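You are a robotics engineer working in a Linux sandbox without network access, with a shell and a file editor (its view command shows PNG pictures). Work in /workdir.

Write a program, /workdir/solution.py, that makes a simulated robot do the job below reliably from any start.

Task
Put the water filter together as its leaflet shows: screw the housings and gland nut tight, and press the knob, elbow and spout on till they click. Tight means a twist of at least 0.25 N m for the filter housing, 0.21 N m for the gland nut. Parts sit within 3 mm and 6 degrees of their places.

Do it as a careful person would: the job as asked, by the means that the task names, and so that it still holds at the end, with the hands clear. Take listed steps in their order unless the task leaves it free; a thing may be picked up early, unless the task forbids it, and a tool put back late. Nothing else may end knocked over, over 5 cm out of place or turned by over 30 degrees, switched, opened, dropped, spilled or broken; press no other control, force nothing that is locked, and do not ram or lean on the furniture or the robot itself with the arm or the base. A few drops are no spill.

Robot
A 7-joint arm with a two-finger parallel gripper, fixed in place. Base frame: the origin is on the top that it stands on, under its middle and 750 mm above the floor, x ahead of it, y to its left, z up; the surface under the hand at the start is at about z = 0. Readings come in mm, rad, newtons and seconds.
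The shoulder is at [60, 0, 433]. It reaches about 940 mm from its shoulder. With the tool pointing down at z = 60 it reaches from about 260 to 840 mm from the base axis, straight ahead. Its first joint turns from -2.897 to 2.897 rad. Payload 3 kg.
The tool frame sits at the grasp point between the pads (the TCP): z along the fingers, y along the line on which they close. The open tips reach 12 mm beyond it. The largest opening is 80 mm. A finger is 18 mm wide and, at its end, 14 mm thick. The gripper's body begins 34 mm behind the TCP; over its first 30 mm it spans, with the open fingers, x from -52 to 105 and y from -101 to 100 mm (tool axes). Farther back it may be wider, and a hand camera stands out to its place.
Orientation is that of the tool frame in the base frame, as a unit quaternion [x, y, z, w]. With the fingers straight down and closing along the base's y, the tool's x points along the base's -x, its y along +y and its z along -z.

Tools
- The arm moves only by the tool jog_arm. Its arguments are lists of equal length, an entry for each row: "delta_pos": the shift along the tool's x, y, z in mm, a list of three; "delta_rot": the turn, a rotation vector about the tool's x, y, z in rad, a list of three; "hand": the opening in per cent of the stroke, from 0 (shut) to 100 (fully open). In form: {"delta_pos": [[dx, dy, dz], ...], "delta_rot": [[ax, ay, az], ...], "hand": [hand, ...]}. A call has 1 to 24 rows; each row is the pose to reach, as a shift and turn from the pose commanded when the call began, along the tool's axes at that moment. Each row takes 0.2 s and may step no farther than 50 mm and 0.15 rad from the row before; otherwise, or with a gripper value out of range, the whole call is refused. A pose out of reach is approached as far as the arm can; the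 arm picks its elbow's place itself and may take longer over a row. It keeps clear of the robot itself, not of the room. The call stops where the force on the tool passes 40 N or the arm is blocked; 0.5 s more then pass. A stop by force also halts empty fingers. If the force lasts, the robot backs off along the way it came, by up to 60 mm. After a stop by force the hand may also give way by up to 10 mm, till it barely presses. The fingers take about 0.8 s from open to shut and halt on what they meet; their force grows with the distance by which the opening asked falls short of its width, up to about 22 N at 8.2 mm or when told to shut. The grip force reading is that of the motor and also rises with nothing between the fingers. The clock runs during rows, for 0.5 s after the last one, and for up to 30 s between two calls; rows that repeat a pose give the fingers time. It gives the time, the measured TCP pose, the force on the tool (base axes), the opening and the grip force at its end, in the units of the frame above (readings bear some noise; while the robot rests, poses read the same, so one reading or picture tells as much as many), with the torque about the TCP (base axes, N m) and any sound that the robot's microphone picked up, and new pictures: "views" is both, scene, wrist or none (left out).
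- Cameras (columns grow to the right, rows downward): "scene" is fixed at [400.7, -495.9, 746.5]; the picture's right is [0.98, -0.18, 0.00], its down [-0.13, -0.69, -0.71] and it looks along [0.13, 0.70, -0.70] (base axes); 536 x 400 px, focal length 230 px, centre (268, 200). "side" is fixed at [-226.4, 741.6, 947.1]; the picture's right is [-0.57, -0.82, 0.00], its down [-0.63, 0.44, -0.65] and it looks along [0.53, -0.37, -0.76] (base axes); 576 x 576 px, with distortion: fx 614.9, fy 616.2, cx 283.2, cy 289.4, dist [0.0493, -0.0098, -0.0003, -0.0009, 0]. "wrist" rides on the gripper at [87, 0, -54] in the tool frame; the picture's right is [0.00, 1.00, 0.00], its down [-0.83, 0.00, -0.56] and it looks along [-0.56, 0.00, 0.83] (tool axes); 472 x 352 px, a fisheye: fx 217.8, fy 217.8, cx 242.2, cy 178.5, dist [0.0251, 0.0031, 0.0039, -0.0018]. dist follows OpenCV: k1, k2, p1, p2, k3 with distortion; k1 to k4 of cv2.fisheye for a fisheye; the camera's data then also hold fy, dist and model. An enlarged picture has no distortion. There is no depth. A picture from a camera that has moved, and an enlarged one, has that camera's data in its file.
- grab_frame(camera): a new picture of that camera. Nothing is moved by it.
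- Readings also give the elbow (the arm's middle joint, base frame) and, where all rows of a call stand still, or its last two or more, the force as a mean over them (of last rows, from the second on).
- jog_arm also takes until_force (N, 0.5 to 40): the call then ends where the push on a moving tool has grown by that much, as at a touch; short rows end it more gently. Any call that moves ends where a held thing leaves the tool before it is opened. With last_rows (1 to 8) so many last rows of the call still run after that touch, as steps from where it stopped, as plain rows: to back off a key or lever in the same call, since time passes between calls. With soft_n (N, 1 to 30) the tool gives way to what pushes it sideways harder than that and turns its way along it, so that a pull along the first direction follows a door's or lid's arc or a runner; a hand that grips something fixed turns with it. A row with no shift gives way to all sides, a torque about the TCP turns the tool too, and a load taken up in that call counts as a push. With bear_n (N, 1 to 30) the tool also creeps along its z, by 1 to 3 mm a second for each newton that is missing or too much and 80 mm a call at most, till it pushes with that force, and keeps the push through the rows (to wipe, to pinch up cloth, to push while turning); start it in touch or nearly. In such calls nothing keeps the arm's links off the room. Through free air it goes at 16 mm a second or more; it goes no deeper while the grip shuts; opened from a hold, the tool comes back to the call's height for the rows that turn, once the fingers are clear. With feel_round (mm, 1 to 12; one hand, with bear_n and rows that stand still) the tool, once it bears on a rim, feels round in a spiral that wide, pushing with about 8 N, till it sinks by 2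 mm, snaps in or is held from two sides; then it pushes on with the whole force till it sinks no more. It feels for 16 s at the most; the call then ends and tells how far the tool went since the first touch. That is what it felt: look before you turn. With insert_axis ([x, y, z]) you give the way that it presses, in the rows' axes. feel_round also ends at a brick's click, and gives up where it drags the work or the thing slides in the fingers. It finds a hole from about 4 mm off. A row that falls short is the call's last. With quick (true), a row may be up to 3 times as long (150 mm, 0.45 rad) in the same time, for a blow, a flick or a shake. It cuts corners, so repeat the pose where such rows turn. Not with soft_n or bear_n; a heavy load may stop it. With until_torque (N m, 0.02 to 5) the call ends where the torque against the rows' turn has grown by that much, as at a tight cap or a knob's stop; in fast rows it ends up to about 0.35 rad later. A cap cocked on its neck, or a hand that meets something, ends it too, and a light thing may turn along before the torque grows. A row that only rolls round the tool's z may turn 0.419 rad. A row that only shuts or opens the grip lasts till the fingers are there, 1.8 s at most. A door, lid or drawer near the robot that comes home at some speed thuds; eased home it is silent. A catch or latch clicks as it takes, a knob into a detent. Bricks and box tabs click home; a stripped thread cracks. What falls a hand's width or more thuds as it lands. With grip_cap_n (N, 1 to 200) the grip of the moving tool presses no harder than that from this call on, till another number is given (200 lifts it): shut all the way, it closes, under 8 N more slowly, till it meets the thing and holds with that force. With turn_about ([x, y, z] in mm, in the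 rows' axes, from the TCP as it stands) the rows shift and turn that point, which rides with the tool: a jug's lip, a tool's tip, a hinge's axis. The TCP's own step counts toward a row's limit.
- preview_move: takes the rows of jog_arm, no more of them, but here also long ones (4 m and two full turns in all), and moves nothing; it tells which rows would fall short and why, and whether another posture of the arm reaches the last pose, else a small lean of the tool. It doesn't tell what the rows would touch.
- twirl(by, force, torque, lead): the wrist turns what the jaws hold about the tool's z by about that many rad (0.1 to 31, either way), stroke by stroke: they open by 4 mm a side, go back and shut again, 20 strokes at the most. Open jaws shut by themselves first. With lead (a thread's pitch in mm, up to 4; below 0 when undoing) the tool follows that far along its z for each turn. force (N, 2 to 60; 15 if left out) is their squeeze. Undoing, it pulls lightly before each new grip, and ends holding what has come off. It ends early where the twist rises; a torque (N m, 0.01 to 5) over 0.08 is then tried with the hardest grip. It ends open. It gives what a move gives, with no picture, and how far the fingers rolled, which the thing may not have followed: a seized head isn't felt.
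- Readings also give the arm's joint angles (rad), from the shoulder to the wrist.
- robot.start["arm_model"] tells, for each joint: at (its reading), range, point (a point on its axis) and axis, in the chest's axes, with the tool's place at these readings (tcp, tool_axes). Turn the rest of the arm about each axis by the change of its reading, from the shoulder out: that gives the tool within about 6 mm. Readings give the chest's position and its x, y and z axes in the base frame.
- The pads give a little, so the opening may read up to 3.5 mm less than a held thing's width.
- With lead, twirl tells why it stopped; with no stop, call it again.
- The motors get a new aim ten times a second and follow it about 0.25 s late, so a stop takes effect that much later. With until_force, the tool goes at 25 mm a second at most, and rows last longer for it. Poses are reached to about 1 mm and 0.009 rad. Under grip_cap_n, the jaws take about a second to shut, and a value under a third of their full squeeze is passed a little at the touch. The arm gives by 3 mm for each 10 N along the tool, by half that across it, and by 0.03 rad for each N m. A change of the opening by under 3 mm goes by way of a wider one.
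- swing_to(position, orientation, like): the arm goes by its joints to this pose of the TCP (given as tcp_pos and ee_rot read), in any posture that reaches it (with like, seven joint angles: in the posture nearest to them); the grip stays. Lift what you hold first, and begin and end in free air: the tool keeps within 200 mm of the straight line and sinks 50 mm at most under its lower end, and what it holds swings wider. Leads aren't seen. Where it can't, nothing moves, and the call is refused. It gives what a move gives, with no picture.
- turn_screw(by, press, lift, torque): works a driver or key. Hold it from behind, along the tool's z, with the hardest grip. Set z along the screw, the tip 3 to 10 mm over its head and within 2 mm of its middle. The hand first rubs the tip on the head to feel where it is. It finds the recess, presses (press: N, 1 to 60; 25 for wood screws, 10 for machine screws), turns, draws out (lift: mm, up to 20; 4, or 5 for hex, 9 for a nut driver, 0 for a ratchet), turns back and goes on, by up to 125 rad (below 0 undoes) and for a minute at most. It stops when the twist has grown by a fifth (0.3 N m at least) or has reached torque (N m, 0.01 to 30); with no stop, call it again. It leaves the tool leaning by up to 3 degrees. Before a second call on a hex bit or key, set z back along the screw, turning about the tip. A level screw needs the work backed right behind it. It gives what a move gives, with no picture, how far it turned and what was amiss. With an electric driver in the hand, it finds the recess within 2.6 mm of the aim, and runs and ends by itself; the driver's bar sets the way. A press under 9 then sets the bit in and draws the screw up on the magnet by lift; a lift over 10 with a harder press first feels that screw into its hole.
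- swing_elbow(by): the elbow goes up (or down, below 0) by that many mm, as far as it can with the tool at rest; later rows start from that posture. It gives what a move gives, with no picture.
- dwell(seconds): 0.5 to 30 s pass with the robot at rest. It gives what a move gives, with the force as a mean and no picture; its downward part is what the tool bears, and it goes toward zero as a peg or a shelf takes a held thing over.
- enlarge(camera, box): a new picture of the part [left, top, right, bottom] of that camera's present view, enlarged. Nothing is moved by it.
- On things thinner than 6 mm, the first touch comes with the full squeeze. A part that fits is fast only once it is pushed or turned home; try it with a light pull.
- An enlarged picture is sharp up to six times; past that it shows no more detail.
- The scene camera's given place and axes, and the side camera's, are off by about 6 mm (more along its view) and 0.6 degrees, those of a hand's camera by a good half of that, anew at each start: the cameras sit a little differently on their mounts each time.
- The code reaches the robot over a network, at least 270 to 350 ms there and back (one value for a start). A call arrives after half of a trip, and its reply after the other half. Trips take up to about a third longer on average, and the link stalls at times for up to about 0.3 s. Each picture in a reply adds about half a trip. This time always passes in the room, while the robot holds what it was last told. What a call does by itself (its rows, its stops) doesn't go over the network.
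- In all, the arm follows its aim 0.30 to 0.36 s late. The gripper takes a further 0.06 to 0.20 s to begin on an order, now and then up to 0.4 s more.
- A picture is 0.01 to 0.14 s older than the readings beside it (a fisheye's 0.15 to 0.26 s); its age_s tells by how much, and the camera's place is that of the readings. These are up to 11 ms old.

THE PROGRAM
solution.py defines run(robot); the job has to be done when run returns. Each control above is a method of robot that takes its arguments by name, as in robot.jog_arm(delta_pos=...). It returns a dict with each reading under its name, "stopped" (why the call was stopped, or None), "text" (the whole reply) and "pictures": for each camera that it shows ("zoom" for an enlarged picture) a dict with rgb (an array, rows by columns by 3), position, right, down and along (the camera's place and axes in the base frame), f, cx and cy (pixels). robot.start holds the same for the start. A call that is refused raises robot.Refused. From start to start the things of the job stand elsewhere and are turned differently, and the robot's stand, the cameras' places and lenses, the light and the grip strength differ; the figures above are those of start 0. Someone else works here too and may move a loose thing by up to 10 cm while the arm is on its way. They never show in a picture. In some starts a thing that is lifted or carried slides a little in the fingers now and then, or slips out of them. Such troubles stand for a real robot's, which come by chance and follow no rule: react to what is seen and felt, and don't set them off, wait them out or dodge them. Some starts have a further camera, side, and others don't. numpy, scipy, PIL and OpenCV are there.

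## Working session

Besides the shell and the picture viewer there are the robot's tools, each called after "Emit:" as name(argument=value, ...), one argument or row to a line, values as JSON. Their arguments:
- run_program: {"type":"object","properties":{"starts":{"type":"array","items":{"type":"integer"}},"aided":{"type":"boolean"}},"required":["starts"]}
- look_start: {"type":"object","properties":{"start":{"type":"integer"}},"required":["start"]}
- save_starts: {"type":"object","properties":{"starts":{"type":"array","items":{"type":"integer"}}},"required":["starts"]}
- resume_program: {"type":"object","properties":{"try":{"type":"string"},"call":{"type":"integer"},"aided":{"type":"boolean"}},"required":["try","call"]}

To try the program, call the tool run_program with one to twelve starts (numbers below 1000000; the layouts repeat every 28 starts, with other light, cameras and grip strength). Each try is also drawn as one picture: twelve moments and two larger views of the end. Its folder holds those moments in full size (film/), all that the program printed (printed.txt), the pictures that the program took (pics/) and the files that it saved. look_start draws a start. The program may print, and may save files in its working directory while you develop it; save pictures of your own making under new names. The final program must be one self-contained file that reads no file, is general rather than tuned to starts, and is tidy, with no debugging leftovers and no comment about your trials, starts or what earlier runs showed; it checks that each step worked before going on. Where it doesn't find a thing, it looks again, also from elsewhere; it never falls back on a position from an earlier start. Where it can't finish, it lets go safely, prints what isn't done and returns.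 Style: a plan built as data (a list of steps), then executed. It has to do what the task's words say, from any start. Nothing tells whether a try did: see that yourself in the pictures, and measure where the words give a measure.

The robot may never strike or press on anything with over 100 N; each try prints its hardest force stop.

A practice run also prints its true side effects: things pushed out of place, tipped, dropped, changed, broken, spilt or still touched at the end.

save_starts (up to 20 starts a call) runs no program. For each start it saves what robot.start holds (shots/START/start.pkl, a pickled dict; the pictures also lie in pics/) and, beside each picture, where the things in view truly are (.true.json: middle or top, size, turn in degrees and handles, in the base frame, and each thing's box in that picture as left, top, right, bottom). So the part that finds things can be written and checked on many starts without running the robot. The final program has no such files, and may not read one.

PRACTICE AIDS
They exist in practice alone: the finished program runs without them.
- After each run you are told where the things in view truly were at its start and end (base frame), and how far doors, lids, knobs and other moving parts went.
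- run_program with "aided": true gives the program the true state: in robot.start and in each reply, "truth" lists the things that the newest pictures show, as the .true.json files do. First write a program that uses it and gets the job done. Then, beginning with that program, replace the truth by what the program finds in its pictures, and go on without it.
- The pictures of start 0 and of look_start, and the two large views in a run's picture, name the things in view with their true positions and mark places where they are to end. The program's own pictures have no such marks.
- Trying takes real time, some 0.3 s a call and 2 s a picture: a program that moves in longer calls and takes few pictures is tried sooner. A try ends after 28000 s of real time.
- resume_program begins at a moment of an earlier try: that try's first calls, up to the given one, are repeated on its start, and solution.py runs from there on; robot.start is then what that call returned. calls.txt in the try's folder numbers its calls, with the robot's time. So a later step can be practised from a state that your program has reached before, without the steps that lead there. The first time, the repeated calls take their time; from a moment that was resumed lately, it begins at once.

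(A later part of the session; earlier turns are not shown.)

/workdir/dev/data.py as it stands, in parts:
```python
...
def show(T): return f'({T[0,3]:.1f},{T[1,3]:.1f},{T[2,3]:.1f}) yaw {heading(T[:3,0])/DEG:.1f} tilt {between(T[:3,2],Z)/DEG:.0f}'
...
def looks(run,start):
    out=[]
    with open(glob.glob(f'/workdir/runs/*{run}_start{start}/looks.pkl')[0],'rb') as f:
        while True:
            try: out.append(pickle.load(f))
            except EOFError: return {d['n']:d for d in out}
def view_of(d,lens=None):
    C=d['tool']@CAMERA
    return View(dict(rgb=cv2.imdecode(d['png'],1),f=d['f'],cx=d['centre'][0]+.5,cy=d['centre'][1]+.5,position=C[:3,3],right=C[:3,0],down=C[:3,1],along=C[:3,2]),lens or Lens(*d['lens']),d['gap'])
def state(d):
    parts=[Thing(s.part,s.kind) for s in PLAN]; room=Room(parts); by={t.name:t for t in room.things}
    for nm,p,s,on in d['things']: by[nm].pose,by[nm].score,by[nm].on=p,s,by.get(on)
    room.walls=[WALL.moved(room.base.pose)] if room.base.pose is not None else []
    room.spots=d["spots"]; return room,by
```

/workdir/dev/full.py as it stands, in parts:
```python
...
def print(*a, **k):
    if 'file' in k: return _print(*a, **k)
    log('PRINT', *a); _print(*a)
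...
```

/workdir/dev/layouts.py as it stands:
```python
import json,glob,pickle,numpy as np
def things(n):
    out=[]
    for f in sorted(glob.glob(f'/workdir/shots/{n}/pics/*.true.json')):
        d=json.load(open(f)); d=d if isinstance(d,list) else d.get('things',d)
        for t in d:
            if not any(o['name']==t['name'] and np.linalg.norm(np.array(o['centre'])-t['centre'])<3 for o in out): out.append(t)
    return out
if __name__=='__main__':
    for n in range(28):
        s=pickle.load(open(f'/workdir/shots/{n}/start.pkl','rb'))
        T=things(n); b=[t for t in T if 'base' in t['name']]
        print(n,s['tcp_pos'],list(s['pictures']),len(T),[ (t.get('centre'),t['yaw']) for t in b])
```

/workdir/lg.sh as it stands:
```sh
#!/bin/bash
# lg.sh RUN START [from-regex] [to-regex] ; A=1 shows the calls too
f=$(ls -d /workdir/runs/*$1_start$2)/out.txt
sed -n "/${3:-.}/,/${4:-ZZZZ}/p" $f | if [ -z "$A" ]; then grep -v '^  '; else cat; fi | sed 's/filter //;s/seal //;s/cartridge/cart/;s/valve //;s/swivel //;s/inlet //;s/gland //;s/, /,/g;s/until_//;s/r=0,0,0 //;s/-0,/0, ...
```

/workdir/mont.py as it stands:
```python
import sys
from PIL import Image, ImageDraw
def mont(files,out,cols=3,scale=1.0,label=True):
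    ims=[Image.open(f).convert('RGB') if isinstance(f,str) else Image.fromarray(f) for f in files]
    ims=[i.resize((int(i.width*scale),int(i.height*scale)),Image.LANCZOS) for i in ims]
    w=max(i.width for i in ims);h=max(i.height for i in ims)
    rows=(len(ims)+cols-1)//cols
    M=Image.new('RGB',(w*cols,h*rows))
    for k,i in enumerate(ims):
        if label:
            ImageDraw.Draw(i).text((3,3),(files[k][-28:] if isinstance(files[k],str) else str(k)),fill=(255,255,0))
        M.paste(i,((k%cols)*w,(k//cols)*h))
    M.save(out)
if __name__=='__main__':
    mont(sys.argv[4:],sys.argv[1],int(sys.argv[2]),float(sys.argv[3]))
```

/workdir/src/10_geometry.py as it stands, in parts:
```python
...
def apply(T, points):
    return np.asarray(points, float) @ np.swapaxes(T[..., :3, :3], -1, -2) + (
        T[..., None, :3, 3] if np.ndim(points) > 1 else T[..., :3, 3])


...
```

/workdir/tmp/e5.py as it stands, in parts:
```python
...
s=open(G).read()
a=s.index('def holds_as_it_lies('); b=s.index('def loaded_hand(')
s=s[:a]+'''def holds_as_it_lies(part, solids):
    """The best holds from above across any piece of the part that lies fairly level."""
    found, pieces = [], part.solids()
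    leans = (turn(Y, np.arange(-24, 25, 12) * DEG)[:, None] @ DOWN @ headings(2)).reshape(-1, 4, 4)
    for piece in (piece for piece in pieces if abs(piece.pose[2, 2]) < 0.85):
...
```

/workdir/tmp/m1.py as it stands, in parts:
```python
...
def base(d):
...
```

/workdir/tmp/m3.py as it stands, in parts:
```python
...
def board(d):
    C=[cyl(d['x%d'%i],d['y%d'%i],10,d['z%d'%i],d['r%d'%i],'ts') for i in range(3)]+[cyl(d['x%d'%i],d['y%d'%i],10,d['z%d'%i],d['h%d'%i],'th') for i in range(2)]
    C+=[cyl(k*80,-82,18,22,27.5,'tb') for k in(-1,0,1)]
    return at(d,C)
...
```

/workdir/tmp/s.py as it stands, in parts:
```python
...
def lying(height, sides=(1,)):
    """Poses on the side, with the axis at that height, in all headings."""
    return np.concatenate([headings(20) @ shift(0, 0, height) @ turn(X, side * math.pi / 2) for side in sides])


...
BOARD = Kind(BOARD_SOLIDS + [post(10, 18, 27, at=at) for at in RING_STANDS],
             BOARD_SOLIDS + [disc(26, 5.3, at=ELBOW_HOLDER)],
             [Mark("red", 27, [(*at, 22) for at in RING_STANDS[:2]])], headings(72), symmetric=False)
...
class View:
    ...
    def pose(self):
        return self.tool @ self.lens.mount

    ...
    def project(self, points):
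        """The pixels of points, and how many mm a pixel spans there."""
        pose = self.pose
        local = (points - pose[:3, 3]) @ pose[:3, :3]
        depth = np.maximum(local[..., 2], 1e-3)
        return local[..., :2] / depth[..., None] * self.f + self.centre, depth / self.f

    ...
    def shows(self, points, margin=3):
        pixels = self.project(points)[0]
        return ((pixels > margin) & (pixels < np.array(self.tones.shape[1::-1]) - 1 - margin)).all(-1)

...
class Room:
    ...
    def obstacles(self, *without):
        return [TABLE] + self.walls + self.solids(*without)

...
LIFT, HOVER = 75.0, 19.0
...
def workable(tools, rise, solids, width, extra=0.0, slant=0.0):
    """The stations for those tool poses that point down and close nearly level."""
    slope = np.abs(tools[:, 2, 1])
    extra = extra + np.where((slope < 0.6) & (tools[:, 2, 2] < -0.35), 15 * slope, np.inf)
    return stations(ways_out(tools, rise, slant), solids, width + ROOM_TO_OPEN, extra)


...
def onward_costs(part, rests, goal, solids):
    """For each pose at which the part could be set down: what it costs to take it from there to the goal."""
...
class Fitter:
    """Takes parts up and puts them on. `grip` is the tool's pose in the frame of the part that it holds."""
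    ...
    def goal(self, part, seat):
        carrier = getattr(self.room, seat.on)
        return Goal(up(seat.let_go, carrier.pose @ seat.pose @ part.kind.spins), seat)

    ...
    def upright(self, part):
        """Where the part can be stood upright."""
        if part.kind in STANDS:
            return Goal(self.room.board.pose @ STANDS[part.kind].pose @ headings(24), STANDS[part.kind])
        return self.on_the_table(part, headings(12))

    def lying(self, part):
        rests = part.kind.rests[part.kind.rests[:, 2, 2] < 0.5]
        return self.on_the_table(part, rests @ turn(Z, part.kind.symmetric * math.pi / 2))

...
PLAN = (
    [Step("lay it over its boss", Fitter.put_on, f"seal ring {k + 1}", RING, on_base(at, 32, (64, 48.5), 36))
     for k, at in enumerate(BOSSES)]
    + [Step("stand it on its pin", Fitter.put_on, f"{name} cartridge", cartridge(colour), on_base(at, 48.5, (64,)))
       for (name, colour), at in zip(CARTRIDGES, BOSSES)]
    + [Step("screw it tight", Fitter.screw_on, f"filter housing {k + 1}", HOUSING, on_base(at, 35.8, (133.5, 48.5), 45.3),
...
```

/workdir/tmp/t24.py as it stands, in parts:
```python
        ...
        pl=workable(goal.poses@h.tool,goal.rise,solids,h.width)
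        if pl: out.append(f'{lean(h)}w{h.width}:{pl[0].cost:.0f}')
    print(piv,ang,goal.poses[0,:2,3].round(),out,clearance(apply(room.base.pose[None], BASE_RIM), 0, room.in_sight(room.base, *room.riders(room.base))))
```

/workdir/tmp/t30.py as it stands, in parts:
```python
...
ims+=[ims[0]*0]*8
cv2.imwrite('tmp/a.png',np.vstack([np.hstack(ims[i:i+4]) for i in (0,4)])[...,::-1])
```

```bash
cd /workdir; for s in 34 141; do echo == $s; ./lg.sh 046 $s | awk '/STEP elbow/{p=1} p' | grep "^PREP\|^PRINT\|^STROKES\|^LOWER" | head -24 | cut -c1-170; done; echo == 38;  ./lg.sh 046 38 | awk '/STEP spout/{p=1} p' | grep -v "^LOCA\|^CONF\|^FINAL" | cut -c1-200 | head -60
```

```text
== 34
PREP elbow at (-20.7,-442.9,8.0 y122 t90.0) err [-0.1,-0.3,-0.0] tilt 90 cost 111 lean 90 w15.0 to table cpu 10
LOWER elbow True calls 2 d [-0.7  0.3  0. ] err [-0.7,-0.4,0.0] tilt 90
PREP elbow at (53.4,-355.4,18.0 y153 t90.0) err [-0.3,-0.3,0.0] tilt 90 cost 111 lean 90 w15.0 to table cpu 8
LOWER elbow True calls 2 d [-1.1  0.2  0.1] err [-1.3,-0.0,0.1] tilt 90
PREP elbow at (53.3,-355.2,18.0 y153 t90.0) err [-0.3,-0.2,-0.0] tilt 90 cost 111 lean 90 w15.0 to table cpu 8
LOWER elbow True calls 2 d [-0.5 -0.6 -0.1] err [-0.7,0.2,-0.0] tilt 90
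PREP elbow at (53.1,-355.7,17.6 y154 t90.3) err [-0.4,0.2,-0.7] tilt 90 cost 112 lean 90 w15.0 to table cpu 7
LOWER elbow True calls 2 d [-0.2 -0.1 -0.5] err [0.6,-0.3,-0.7] tilt 90
PREP elbow at (52.5,-354.3,18.2 y155 t90.3) err [0.2,0.2,-0.2] tilt 90 cost 112 lean 90 w15.0 to table cpu 8
LOWER elbow True calls 2 d [-0.2 -0.3  0. ] err [-0.3,-0.4,-0.2] tilt 90
PREP elbow at (52.7,-354.9,18.2 y155 t90.3) err [-0.5,-0.4,-0.2] tilt 90 cost 112 lean 90 w15.0 to table cpu 8
LOWER elbow True calls 2 d [-0.8  0.1  0. ] err [-0.2,-0.0,-0.2] tilt 90
PRINT elbow: no grip on the inlet elbow suits its seat
PREP elbow at (51.9,-354.3,18.2 y155 t90.3) err [-0.2,0.1,-0.2] tilt 90 cost 111 lean 90 w15.0 to table cpu 8
LOWER elbow True calls 2 d [ 0.7 -0.1 -0.4] err [-0.1,-0.8,-0.5] tilt 90
PREP elbow at (53.8,-354.7,18.2 y156 t90.3) err [-0.1,-0.6,-0.2] tilt 90 cost 112 lean 90 w15.0 to table cpu 8
LOWER elbow True calls 2 d [-0.7  0.4 -0.1] err [0.3,-1.0,-0.2] tilt 90
PREP elbow at (51.7,-353.3,18.2 y158 t90.3) err [0.2,-0.6,-0.2] tilt 90 cost 112 lean 90 w15.0 to table cpu 9
LOWER elbow True calls 2 d [-0.1 -0.4  0. ] err [-0.1,-0.8,-0.2] tilt 90
PREP elbow at (52.2,-354.3,18.2 y158 t90.3) err [-0.2,-0.6,-0.2] tilt 90 cost 112 lean 90 w15.0 to table cpu 9
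LOWER elbow True calls 2 d [ 0.1  0.1 -0.2] err [-0.1,-1.0,-0.3] tilt 90
PREP elbow at (52.0,-353.3,18.2 y158 t90.3) err [-0.3,-0.7,-0.2] tilt 90 cost 112 lean 90 w15.0 to table cpu 9
LOWER elbow True calls 2 d [ 0.1  0.  -0.4] err [-0.8,-0.5,-0.6] tilt 90
PREP elbow at (52.6,-353.8,18.2 y159 t90.3) err [0.4,-0.4,-0.2] tilt 90 cost 112 lean 90 w15.0 to table cpu 9
== 141
STROKES (0,5,np.float64(0.0790736880082252))
STROKES (0,3,0.03)
STROKES (0,5,np.float64(0.06183738916385703))
STROKES (0,2,0.03)
PREP elbow at (729.5,151.1,16.4 y-77 t103.1) err [0.3,-0.3,-0.1] tilt 104 cost 117 lean 91 w16.0 to table cpu 4
LOWER elbow True calls 2 d [-0.2  0.1 -0.5] err [1.3,1.0,-0.9] tilt 102
PREP elbow at (546.7,74.3,8.0 y-72 t90.0) err [1.4,0.5,0.0] tilt 90 cost 33 lean 65 w33 to base cpu 1
PREP elbow at (490.3,63.0,8.0 y-70 t90.0) err [1.0,-0.1,-0.0] tilt 90 cost 33 lean 65 w33 to base cpu 1
PRINT elbow: the inlet elbow slipped out of the fingers
PREP elbow at (542.2,-102.0,8.0 y-175 t90.0) err [0.1,0.3,-0.0] tilt 90 cost 111 lean 90 w10.0 to table cpu 5
LOWER elbow True calls 2 d [ 0.7 -0.6  0.1] err [-0.7,0.4,0.1] tilt 88
PREP elbow at (589.1,61.7,8.0 y-146 t90.0) err [1.0,0.6,-0.0] tilt 90 cost 110 lean 90 w10.0 to table cpu 5
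LOWER elbow True calls 2 d [ 0.5 -0.2  0.3] err [0.0,0.7,0.3] tilt 90
PREP elbow at (588.8,61.9,8.0 y-146 t90.0) err [0.7,0.8,-0.0] tilt 90 cost 110 lean 90 w10.0 to table cpu 5
LOWER elbow True calls 2 d [ 0.7 -0.6  2.3] err [-0.8,0.3,0.3] tilt 93
PREP elbow at (588.6,62.5,8.0 y-146 t90.0) err [0.4,0.3,0.0] tilt 90 cost 110 lean 90 w10.0 to table cpu 5
LOWER elbow True calls 2 d [1.3 0.4 0.9] err [-0.2,0.3,-0.1] tilt 91
PREP elbow at (588.6,62.8,8.0 y-147 t90.0) err [0.5,0.8,-0.0] tilt 90 cost 110 lean 90 w10.0 to table cpu 5
LOWER elbow True calls 2 d [-0.2  0.4 -0.3] err [0.3,0.4,-0.3] tilt 90
PREP elbow at (587.7,62.5,8.0 y-147 t90.0) err [0.6,0.6,-0.0] tilt 90 cost 110 lean 90 w10.0 to table cpu 5
LOWER elbow True calls 2 d [ 0.9  0.  -0.3] err [-0.5,0.0,-0.3] tilt 89
PRINT elbow: no grip on the inlet elbow suits its seat
PREP elbow at (589.0,61.4,8.0 y-147 t90.0) err [0.0,0.7,-0.0] tilt 90 cost 110 lean 90 w10.0 to table cpu 5
LOWER elbow True calls 2 d [0.  0.2 0.2] err [-0.4,0.1,0.2] tilt 90
== 38
STEP spout #708 t1803 cpu 146
SRCH #715 spout True s0.69 (13.2,-511.8,10.0 y39 t0.0) err [-0.6,-0.4,0.0] tilt 1 views 2 cpu 0.2
PREP spout at (13.2,-511.8,10.0 y39 t0.0) err [-0.6,-0.4,0.0] tilt 1 cost 10 lean 15 w10 to base cpu 0
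GRIP spout True gap 8.9 of 10 force 34.1
MOVED #726 spout [38.0,-492.0,161.0] -> [67.0,-305.0,15.0] tilt 88 tcp [  74. -426.  234.]
PRINT spout: the swivel spout slipped out of the fingers
SRCH #746 spout True s0.63 (26.2,-232.2,13.8 y-129 t92.9) err [-2.4,-0.2,3.9] tilt 88 views 2 cpu 2.1
PREP spout at (26.2,-232.2,13.8 y-129 t92.9) err [-2.4,-0.2,3.9] tilt 88 cost 116 lean 81 w11.0 to table cpu 10
GRIP spout True gap 11.1 of 11.0 force 34.1
SIGHT #759 spout foot moved [0. 0. 0.] turned [0. 0. 0.] err [0.2,0.2,4.3] tilt 88 (before err [0.2,0.2,4.3] tilt 88) base moved [0. 0.] goal (0.7,-330.3,21.2 y-129 t92.9)
LOWER spout True calls 2 d [-0.5 -0.6 -1.8] err [-0.0,-0.7,2.6] tilt 90
SRCH #769 spout True s0.67 (-1.6,-331.8,15.0 y-129 t90.0) err [-1.4,-0.1,-1.0] tilt 90 views 2 cpu 2.3
PREP spout at (-1.6,-331.8,15.0 y-129 t90.0) err [-1.4,-0.1,-1.0] tilt 90 cost 105 lean 90 w11.0 to table cpu 10
GRIP spout True gap 11.0 of 11.0 force 33.7
SIGHT #782 spout foot moved [ 0.1  0.  21.9] turned [-0.  0.  0.] err [0.8,1.3,-11.6] tilt 90 (before err [0.8,1.3,10.3] tilt 90) base moved [0. 0.] goal (-80.2,-358.3,15.5 y-129 t90.0)
LOWER spout True calls 2 d [-0.   0.3 -1.5] err [0.3,2.0,-12.0] tilt 90
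SRCH #792 spout True s0.67 (-84.4,-361.1,15.5 y-129 t90.0) err [-1.3,0.2,-0.5] tilt 90 views 2 cpu 2.5
PREP spout at (-84.4,-361.1,15.5 y-129 t90.0) err [-1.3,0.2,-0.5] tilt 90 cost 34 lean 50 w10 to board cpu 1
GRIP spout True gap 8.6 of 10 force 34.0
SIGHT #806 spout foot moved [0. 0. 0.] turned [0. 0. 0.] err [0.3,0.4,0.2] tilt 2 (before err [0.3,0.4,0.2] tilt 2) base moved [0. 0.] goal (13.4,-514.1,10.0 y-65 t0.0)
LOWER spout True calls 2 d [-0.6  0.6  0.5] err [-0.3,-0.1,0.4] tilt 1
SRCH #817 spout True s0.69 (12.5,-514.6,10.0 y-62 t0.0) err [-1.5,-1.2,-0.0] tilt 1 views 2 cpu 1.4
PREP spout at (12.5,-514.6,10.0 y-62 t0.0) err [-1.5,-1.2,-0.0] tilt 1 cost 10 lean 30 w10 to base cpu 0
GRIP spout True gap 9.3 of 10 force 34.0
SIGHT #831 spout foot moved [ 1.4 -0.   2.4] turned [0. 0. 0.] err [-0.5,0.5,-3.1] tilt 1 (before err [-0.5,0.5,-0.4] tilt 1) base moved [ 0.4 -0.5] goal (150.5,-265.9,32.0 y135 t0.0)
LOWER spout True calls 3 d [ 0.2 -0.  14.8] err [0.1,1.3,-3.1] tilt 1
SIGHT #844 spout foot moved [0. 0. 0.] turned [0. 0. 0.] err [-0.2,0.8,-2.4] tilt 1 (before err [-0.2,0.8,-2.4] tilt 1) base moved [0.1 0.1] goal (150.8,-265.9,32.0 y135 t0.0)
LOWER spout True calls 3 d [ 0.5 -0.1 14.9] err [-0.4,1.0,-3.1] tilt 1
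PRINT spout: the swivel spout would not go on
SIGHT #858 spout foot moved [0. 0. 0.] turned [0. 0. 0.] err [0.4,0.2,-3.1] tilt 1 (before err [0.4,0.2,-3.1] tilt 1) base moved [0. 0.] goal (13.3,-513.8,10.0 y70 t0.0)
LOWER spout True calls 3 d [-0.8 -1.1 31.2] err [-0.1,-0.3,-2.9] tilt 1
MOVED #862 spout [24.0,-484.0,120.0] -> [-68.0,-236.0,41.0] tilt 99 tcp [  13. -514.  169.]
MOVED #863 spout [-68.0,-236.0,41.0] -> [-60.0,-199.0,6.0] tilt 90 tcp [  14. -512.  229.]
SRCH #883 spout False s0.00 (13.3,-513.5,10.0 y70 t0.0) err [84.4,-284.0,80.0] tilt 90 views 2 cpu 0.6
SRCH #889 spout False s0.00 (13.3,-513.5,10.0 y70 t0.0) err [84.4,-284.0,80.0] tilt 90 views 2 cpu 0.7
SRCH #889 spout False s0.00 (13.3,-513.5,10.0 y70 t0.0) err [84.4,-284.0,80.0] tilt 90 views 2 cpu 0.7
SRCH #889 spout False s0.00 (13.3,-513.5,10.0 y70 t0.0) err [84.4,-284.0,80.0] tilt 90 views 2 cpu 0.7
SRCH #920 spout True s0.51 (-126.2,-150.8,5.0 y-113 t90.0) err [-8.4,-10.8,-1.0] tilt 90 views 20 cpu 1.6
SRCH #930 spout True s0.66 (-141.3,-175.0,5.0 y50 t90.0) err [-2.1,0.6,-1.0] tilt 90 views 2 cpu 1.8
PREP spout at (-141.3,-175.0,5.0 y50 t90.0) err [-2.1,0.6,-1.0] tilt 90 cost 23 lean 65 w10 to base cpu 2
GRIP spout True gap 8.6 of 10 force 34.5
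SIGHT #945 spout foot moved [0. 0. 0.] turned [0. 0. 0.] err [1.0,1.5,1.1] tilt 5 (before err [1.0,1.5,1.1] tilt 5) base moved [-1.2 -0.9] goal (149.4,-266.5,32.0 y135 t0.0)
LOWER spout True calls 12 d [3.1 2.8 2.8] err [3.1,3.7,-0.2] tilt 2
PRINT spout: the swivel spout came loose again
MOVED #966 spout [130.0,-246.0,132.0] -> [263.0,-248.0,19.0] tilt 74 tcp [ 230. -267.  246.]
MOVED #967 spout [263.0,-248.0,19.0] -> [270.0,-258.0,6.0] tilt 90 tcp [ 336. -212.  284.]
SRCH #984 spout False s0.00 (151.6,-265.3,32.0 y135 t0.0) err [-141.3,15.6,102.0] tilt 90 views 2 cpu 1.4
SRCH #990 spout True s0.72 (201.5,-308.0,5.8 y-31 t90.6) err [-1.4,-1.9,0.1] tilt 90 views 2 cpu 1.6
SRCH #997 spout True s0.81 (201.3,-308.2,5.8 y-31 t90.6) err [-1.6,-2.1,0.1] tilt 90 views 2 cpu 2.3
PREP spout at (201.3,-308.2,5.8 y-31 t90.6) err [-1.6,-2.1,0.1] tilt 90 cost 113 lean 91 w11.0 to table cpu 9
GRIP spout True gap 10.4 of 11.0 force 33.6
SIGHT #1012 spout foot moved [0. 0. 0.] turned [0. 0. 0.] err [-0.9,2.6,0.4] tilt 90 (before err [-0.9,2.6,0.4] tilt 90) base moved [0. 0.] goal (378.2,1.0,6.8 y-61 t90.6)
LOWER spout True calls 2 d [-0.5 -0.  -1.3] err [-1.1,2.9,-0.2] tilt 90
SRCH #1022 spout True s0.68 (376.8,-3.6,2.6 y-61 t89.0) err [-2.0,-0.6,-2.2] tilt 90 views 2 cpu 2.3
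PREP spout at (376.8,-3.6,2.6 y-61 t89.0) err [-2.0,-0.6,-2.2] tilt 90 cost 38 lean 65 w10 to board cpu 3
GRIP spout True gap 8.2 of 10 force 33.5
PRINT spout: the swivel spout slipped out of the fingers
PRINT Stopped: the spout has been tried 4 times
PRINT Not done: spout,press it in
END t2459 cpu 251
```

```bash
cd /workdir; cat > tmp/t37.py <<'E'
import sys; sys.path.insert(0,'dev')
from data import *
def crop(d,p,r,S=230):
    v=view_of(d); u,px=v.project(np.array(p,float)); u=u.astype(int); h=int(r/px)
    if not v.shows(np.array(p,float)): return None
    im=np.pad(v.rgb,((400,400),(400,400),(0,0)))[u[1]+400-h:u[1]+400+h,u[0]+400-h:u[0]+400+h]
    im=cv2.resize(im,(S,S),interpolation=cv2.INTER_CUBIC); cv2.putText(im,str(d['n']),(3,14),0,.5,(255,255,0)); return im
rows=[]
for st,p,r,lo,hi in ((30,(-80,-225,7),24,500,518),(30,(-80,-284,7),24,440,475),(44,(358,-126,10),24,644,662),(52,(223,-443,17),60,455,490),(113,(118,76,17),60,150,300)):
    L=looks('046',st); ims=[c for k in sorted(L) if lo<=k<=hi for c in [crop(L[k],p,r)] if c is not None]
    ims=(ims[:6] if st!=30 or p[1]>-250 else ims[-6:]); rows.append(np.hstack((ims+[np.zeros((230,230,3),np.uint8)]*6)[:6]))
cv2.imwrite('tmp/a.png',np.vstack(rows)[...,::-1])
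E
python3 tmp/t37.py
```

```text
(no output)
```

View /workdir/tmp/a.png

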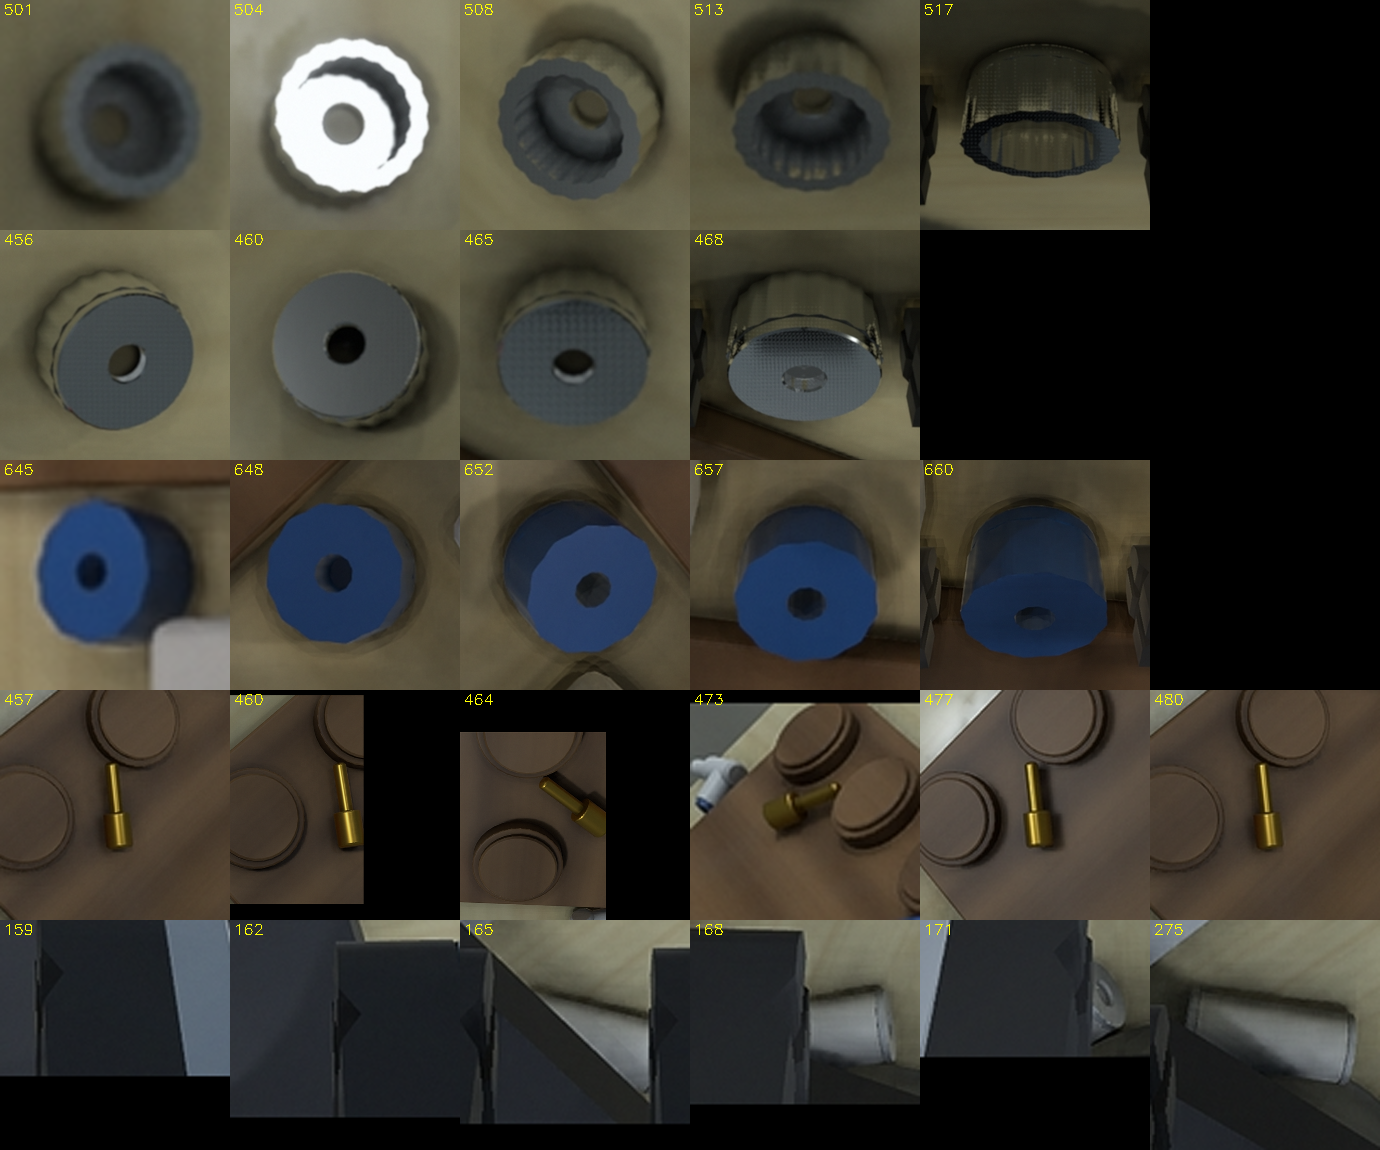

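```bash
cd /workdir; grep -n "def disc" -A4 src/10_geometry.py; grep -n "def hidden" -A22 src/10_geometry.py; grep -n "def hand_balls" -B22 -A14 src/20_kinematics.py; cat > tmp/fx.py <<'E'
import sys; sys.path.insert(0,'/workdir/dev')
from data import *
def lean(h): return round(math.degrees(math.acos(np.clip(-h.tool[2,2],-1,1))))
def fitter(d):
    room,by=state(d); room.board.kind=BOARD; room.home=room.base.pose
    f=Fitter.__new__(Fitter); f.room=room; f.shunned=[]; f.held=None
    class A: joints=d['joints']
    class Sc: rng=np.random.default_rng(0)
    f.arm=A; f.scout=Sc; f.aside_at=[]
    return f,room,by
def seat_of(n): return next(s.seat for s in PLAN if s.part==n)
def places(goal,p,solids): return [f'{lean(h)}w{h.width}:{pl[0].cost:.0f}' for h in p.kind.holds for pl in [workable(goal.poses@h.tool,goal.rise,solids,h.width,goal.extra)] if pl]
E
cat > tmp/t38.py <<'E'
from fx import *
for st,k in ((34,-3),(141,-3)):
    L=looks('046',st); ks=[k for k in sorted(L) if L[k]['step']=='inlet elbow' and not L[k]['held']]; d=L[ks[k]]
    f,room,by=fitter(d); p=by['inlet elbow']; solids=room.obstacles(p)
    print(st,show(p.pose),p.pose[:3,1],'base',show(room.base.pose),'board',show(room.board.pose))
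    g0=f.goal(p,seat_of(p.name)); print(' seat',places(g0,p,solids))
    g1=f.upright(p); print(' holder',g1.poses[0,:3,3],places(g1,p,solids)); o1=onward_costs(p,g1.poses,g0,solids); print('  onward',o1.round())
    g1=replace(g1,extra=10+o1); print(' holder with onward',places(g1,p,solids))
    g2=f.upright(p); o2=np.minimum(o1,onward_costs(p,g2.poses,g1,solids)); print('  onward2',o2.round()); g2=replace(g2,extra=10+o2); print(' holder2',places(g2,p,solids))
    g3=f.lying(p); print(' lying spots',np.unique((apply(g3.poses,p.kind.middle)).round(),axis=0).tolist(),len(g3.poses))
    for g in (g0,g1,g2):
        o=onward_costs(p,g3.poses,g,solids); print('  lying onward',[(int(round(q[2,1])),round(c)) for q,c in zip(g3.poses,o) if np.isfinite(c)][:20])
    print(' picks',[f'{lean(h)}w{h.width}:{pl[0].cost:.0f}' for h in p.kind.holds for pl in [workable(p.pose[None]@h.tool,LIFT,solids,h.width)] if pl])
    print(' spots',np.round(room.spots)[:,:2].tolist())
E
python3 tmp/t38.py
```

```text
155:def disc(z, radius, colour=None, at=(0, 0)):
156-    return post(z, z + 0.01, radius, colour, at)
157-
158-
159-def hidden(points, eye, solids, shrink=0.3):
159:def hidden(points, eye, solids, shrink=0.3):
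160-    """Whether any of the solids stands between each point and the eye."""
161-    found = np.zeros(points.shape[:-1], bool)
162-    for solid in solids:
163-        if solid.half[2] > 0.1:
164-            found |= solid.blocks(points, eye, shrink)
165-    return found
166-
167-
168-def gaps(centres, radii, solids, enough=50.0):
169-    """The gaps (n, solids) between sets of spheres (n, k, 3) and the solids, counted up to `enough`."""
170-    found = np.full((len(centres), len(solids) + 1), enough)
171-    middle = centres.mean(1)
172-    spread = (np.linalg.norm(centres - middle[:, None], axis=-1) + radii).max(-1) + enough
173-    for k, solid in enumerate(solids):
174-        near = solid.distance(middle) < spread
175-        if near.any():
176-            found[near, k] = np.minimum((solid.distance(centres[near]) - radii).min(-1), enough)
177-    return found
178-
179-
180-def clearance(centres, radii, solids):
181-    return gaps(centres, radii, solids).min(-1)
21-    (3, 0, 0, -60, 56), (3, 0, 0, -105, 58), (3, 82, 60, 0, 54), (3, 82, 20, 0, 55), (3, 40, 25, -35, 55),
22-    (4, 0, 0, 20, 55), (4, 0, 0, 60, 54), (4, -82, 100, 0, 57), (4, -82, 60, 0, 55), (4, -40, 35, 25, 55),
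23-    (5, 0, 30, 0, 50), (5, 0, 78, 0, 50), (5, 0, 0, -225, 57), (5, 0, 45, -180, 46), (5, 0, 72, -135, 35),
24-    (5, 0, 85, -95, 33), (5, 0, 92, -55, 35),
25-    (6, 0, 0, 5, 50), (6, 88, 35, 0, 46), (6, 88, 0, 0, 46), (6, 88, -22, 0, 45), (6, 45, 10, 5, 47)], float)
26-ARM_LINK = ARM_BALLS[:, 0].astype(int)
27-
28-HAND_BALLS = np.array(
29-    [(0, y, -54, 20) for y in np.linspace(-81, 81, 9)]
30-    + [(0, y, z, 24) for y in np.linspace(-76, 78, 7) for z in (-72, -90)]
31-    + [(x, y, -40, 6) for y in np.linspace(-92, 92, 13) for x in (-14, 14)]
32-    + [(-41, y, z, 12) for y in (-4, 4) for z in (-58, -70)]
33-    + [(-50, y, z, 3) for y in (-13, 13) for z in (-49, -64, -79)]
34-    + [(93, 0, -66, 15), (42, 0, -89, 9), (57, 0, -83, 9), (72, 0, -76, 9)]
35-    + [(x, y, z, 2) for x, z in ((76, -62), (97, -51), (109, -70), (91, -81)) for y in (-11, 11)]
36-    + [(0, 0, -138, 46), (-14, -64, -131, 24), (14, -64, -131, 24), (0, 90, -115, 15)]
37-    + [(33 * math.cos(a), 33 * math.sin(a), -121, 12) for a in np.arange(8) * math.tau / 8], float)
38-FINGER_BALLS = np.array(
39-    [(x, y, z, 2) for x in (-7, 7) for y in (2, 12) for z in (-4, 9.7)] + [(0, 7, 3, 7), (0, 2, 9.7, 2), (0, 12, 9.7, 2)]
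40-    + [(x, 12.5, -15, 6.5) for x in (-4, 4)] + [(x, 18, -28, 7.5) for x in (-4, 4)], float)
41-
42-
43:def hand_balls(gap):
44-    """Spheres (x, y, z, radius) that fill the hand, in the tool frame, at this opening."""
45-    finger = FINGER_BALLS + (0, gap / 2, 0, 0)
46-    return np.concatenate([HAND_BALLS, finger, finger * (1, -1, 1, 1)])
47-
48-
49-def hand_solids(gap):
50-    """What of the hand can stand in its camera's way, in the tool frame."""
51-    finger = [box((-10, 10), (gap / 2, gap / 2 + 15), (-10, 12.5)), box((-12, 12), (gap / 2 + 3, gap / 2 + 26), (-36, -8))]
52-    return [box((-24, 24), (-102, 102), (-100, -33))] + finger + [solid.moved(turn(Z, math.pi)) for solid in finger]
53-
54-
55-def spin(angle):
56-    c, s = np.cos(angle), np.sin(angle)
57-    R = np.zeros(np.shape(angle) + (3, 3))
34 (50.7,-352.6,18.2) yaw 163.8 tilt 90 [ 0.03 -0.   -1.  ] base (298.5,-73.7,0.0) yaw -135.6 tilt 0 board (93.5,-334.2,-0.0) yaw -135.1 tilt 0
 seat ['25w16:4', '35w16:2', '65w33:11']
 holder [ 194.64 -350.53   10.  ] ['0w16:3', '0w16:2', '15w16:2', '15w16:2', '15w16:2', '15w16:2', '25w16:2', '25w16:2', '25w16:3', '25w16:3', '35w16:3', '35w16:3', '35w16:9', '35w16:8', '35w33:2', '35w33:3', '35w33:4', '35w33:7', '45w33:3', '45w33:3', '45w33:9', '55w33:6', '55w33:6']
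  onward [inf inf inf inf inf inf inf inf inf inf inf inf inf 13. 10. 10.  9. 10. inf inf inf inf inf inf]
 holder with onward ['0w16:23', '0w16:23', '15w16:21', '15w16:21', '25w16:22', '25w16:22', '35w16:23', '35w16:29']
  onward2 [inf inf inf 26. inf inf inf 28. 25. 25. inf inf inf 13. 10. 10.  9. 10. inf inf inf 26. 28. inf]
 holder2 ['0w16:23', '0w16:23', '15w16:21', '15w16:38', '15w16:39', '15w16:21', '25w16:22', '25w16:39', '25w16:40', '25w16:22', '35w16:23', '35w16:39', '35w16:29', '35w33:38', '35w33:39', '35w33:46', '45w33:39', '45w33:39']
 lying spots [[37.0, -369.0, 18.0], [94.0, -313.0, 18.0], [528.0, 141.0, 8.0]] 120
  lying onward [(1, 24), (1, 24), (1, 24), (1, 24), (1, 24), (1, 24), (1, 24), (1, 24), (1, 24), (1, 24), (1, 24), (1, 24), (1, 24), (1, 24), (1, 24), (1, 24), (1, 24), (1, 24), (1, 24), (1, 25)]
  lying onward []
  lying onward [(1, 62), (1, 61)]
 picks ['90w40:4', '90w40:6', '90w40:4', '90w40:2', '115w33:8', '115w33:10']
 spots [[431.0, 287.0], [229.0, 139.0], [537.0, 17.0], [786.0, 85.0], [528.0, 141.0], [602.0, 211.0], [-5.0, -184.0], [-150.0, -196.0]]
141 (586.2,60.0,8.0) yaw -152.8 tilt 90 [-0.  0.  1.] base (290.4,235.9,0.0) yaw 0.0 tilt 0 board (620.1,252.4,-0.0) yaw 0.1 tilt 0
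 seat ['65w33:16']
 holder [560.01 335.35  10.  ] ['0w16:2', '0w16:2', '15w16:2', '15w16:2', '15w16:2', '15w16:2', '25w16:2', '25w16:2', '25w16:2', '25w16:2', '35w16:2', '35w16:2', '35w16:4', '35w16:3', '35w33:2', '35w33:2', '35w33:3', '35w33:3', '45w33:2', '45w33:2', '45w33:12', '45w33:19', '55w33:6', '55w33:6']
  onward [inf inf inf inf inf inf inf inf inf inf inf inf inf inf inf inf inf inf inf inf inf inf inf inf]
 holder with onward []
  onward2 [inf inf inf inf inf inf inf inf inf inf inf inf inf inf inf inf inf inf inf inf inf inf inf inf]
 holder2 []
 lying spots [[46.0, 450.0, 8.0], [570.0, 74.0, 8.0], [605.0, 237.0, 18.0]] 120
  lying onward [(-1, 30), (-1, 29), (-1, 29), (-1, 29), (-1, 29), (-1, 29), (-1, 29), (-1, 29), (-1, 29), (-1, 29), (-1, 29), (-1, 29), (-1, 29), (-1, 30), (-1, 29), (-1, 29), (-1, 29), (-1, 30), (-1, 30), (-1, 29)]
  lying onward []
  lying onward []
 picks ['90w33:3', '90w33:3', '90w40:3', '90w40:3', '55w33:9', '65w33:4', '90w40:4', '90w40:3', '90w33:2', '90w33:2', '90w40:2', '90w40:2', '115w33:3', '115w33:4', '90w40:3', '90w40:8']
 spots [[219.0, 76.0], [107.0, 339.0], [377.0, 315.0], [46.0, 450.0], [252.0, 341.0], [-133.0, 342.0], [570.0, 74.0], [630.0, 468.0], [647.0, 417.0]]
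```

```bash
cd /workdir && ls && ls src dev && wc -l src/* && cat build.sh
```

```text
build.sh
calls.sh
dev
from.sh
last.sh
lg.sh
mont.py
out.txt
pics
runs
shots
solution.py
src
start0
sum.sh
tmp
dev:
core.py
d1.py
data.py
e1.py
full.py
kin.py
layouts.py
logproxy.py
map.py
meas.py
only.py
resume.py
sub.py
survey.py
x1.py
x2.py
x3.py
xhead.py
y1.py
y2.py

src:
10_geometry.py
20_kinematics.py
25_outline.py
30_parts.py
40_arm.py
45_vision.py
47_room.py
50_planner.py
60_scout.py
70_grips.py
80_fitter.py
90_plan.py
   181 src/10_geometry.py
   140 src/20_kinematics.py
    78 src/25_outline.py
   177 src/30_parts.py
    75 src/40_arm.py
   208 src/45_vision.py
   114 src/47_room.py
   163 src/50_planner.py
   208 src/60_scout.py
   139 src/70_grips.py
   420 src/80_fitter.py
    80 src/90_plan.py
  1983 total
#!/bin/bash
# build.sh            -> final solution.py
# build.sh dev/a.py.. -> src + logging proxy + given dev files
cd /workdir
if [ $# -eq 0 ]; then cat src/[0-9]*.py > solution.py; else cat src/[0-9]*.py dev/logproxy.py "$@" > solution.py; fi
cp solution.py tmp/s.py
python3 -c "import sys; sys.path.insert(0,'tmp'); import s" && wc -l solution.py
cat src/[0-9]*.py | python3 -c "
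import ast,sys,collections
t=ast.parse(sys.stdin.read()); n=[]
for s in t.body:
    if isinstance(s,(ast.FunctionDef,ast.ClassDef)): n.append(s.name)
    if isinstance(s,ast.ClassDef): n+=[s.name+'.'+m.name for m in s.body if isinstance(m,ast.FunctionDef)]
    if isinstance(s,ast.Assign): n+=[x.id for g in s.targets for x in ast.walk(g) if isinstance(x,ast.Name)]
d=[k for k,c in collections.Counter(n).items() if c>1]
if d: print('DUPLICATES',d)
"
python3 -m pyflakes solution.py 2>/dev/null | head
```

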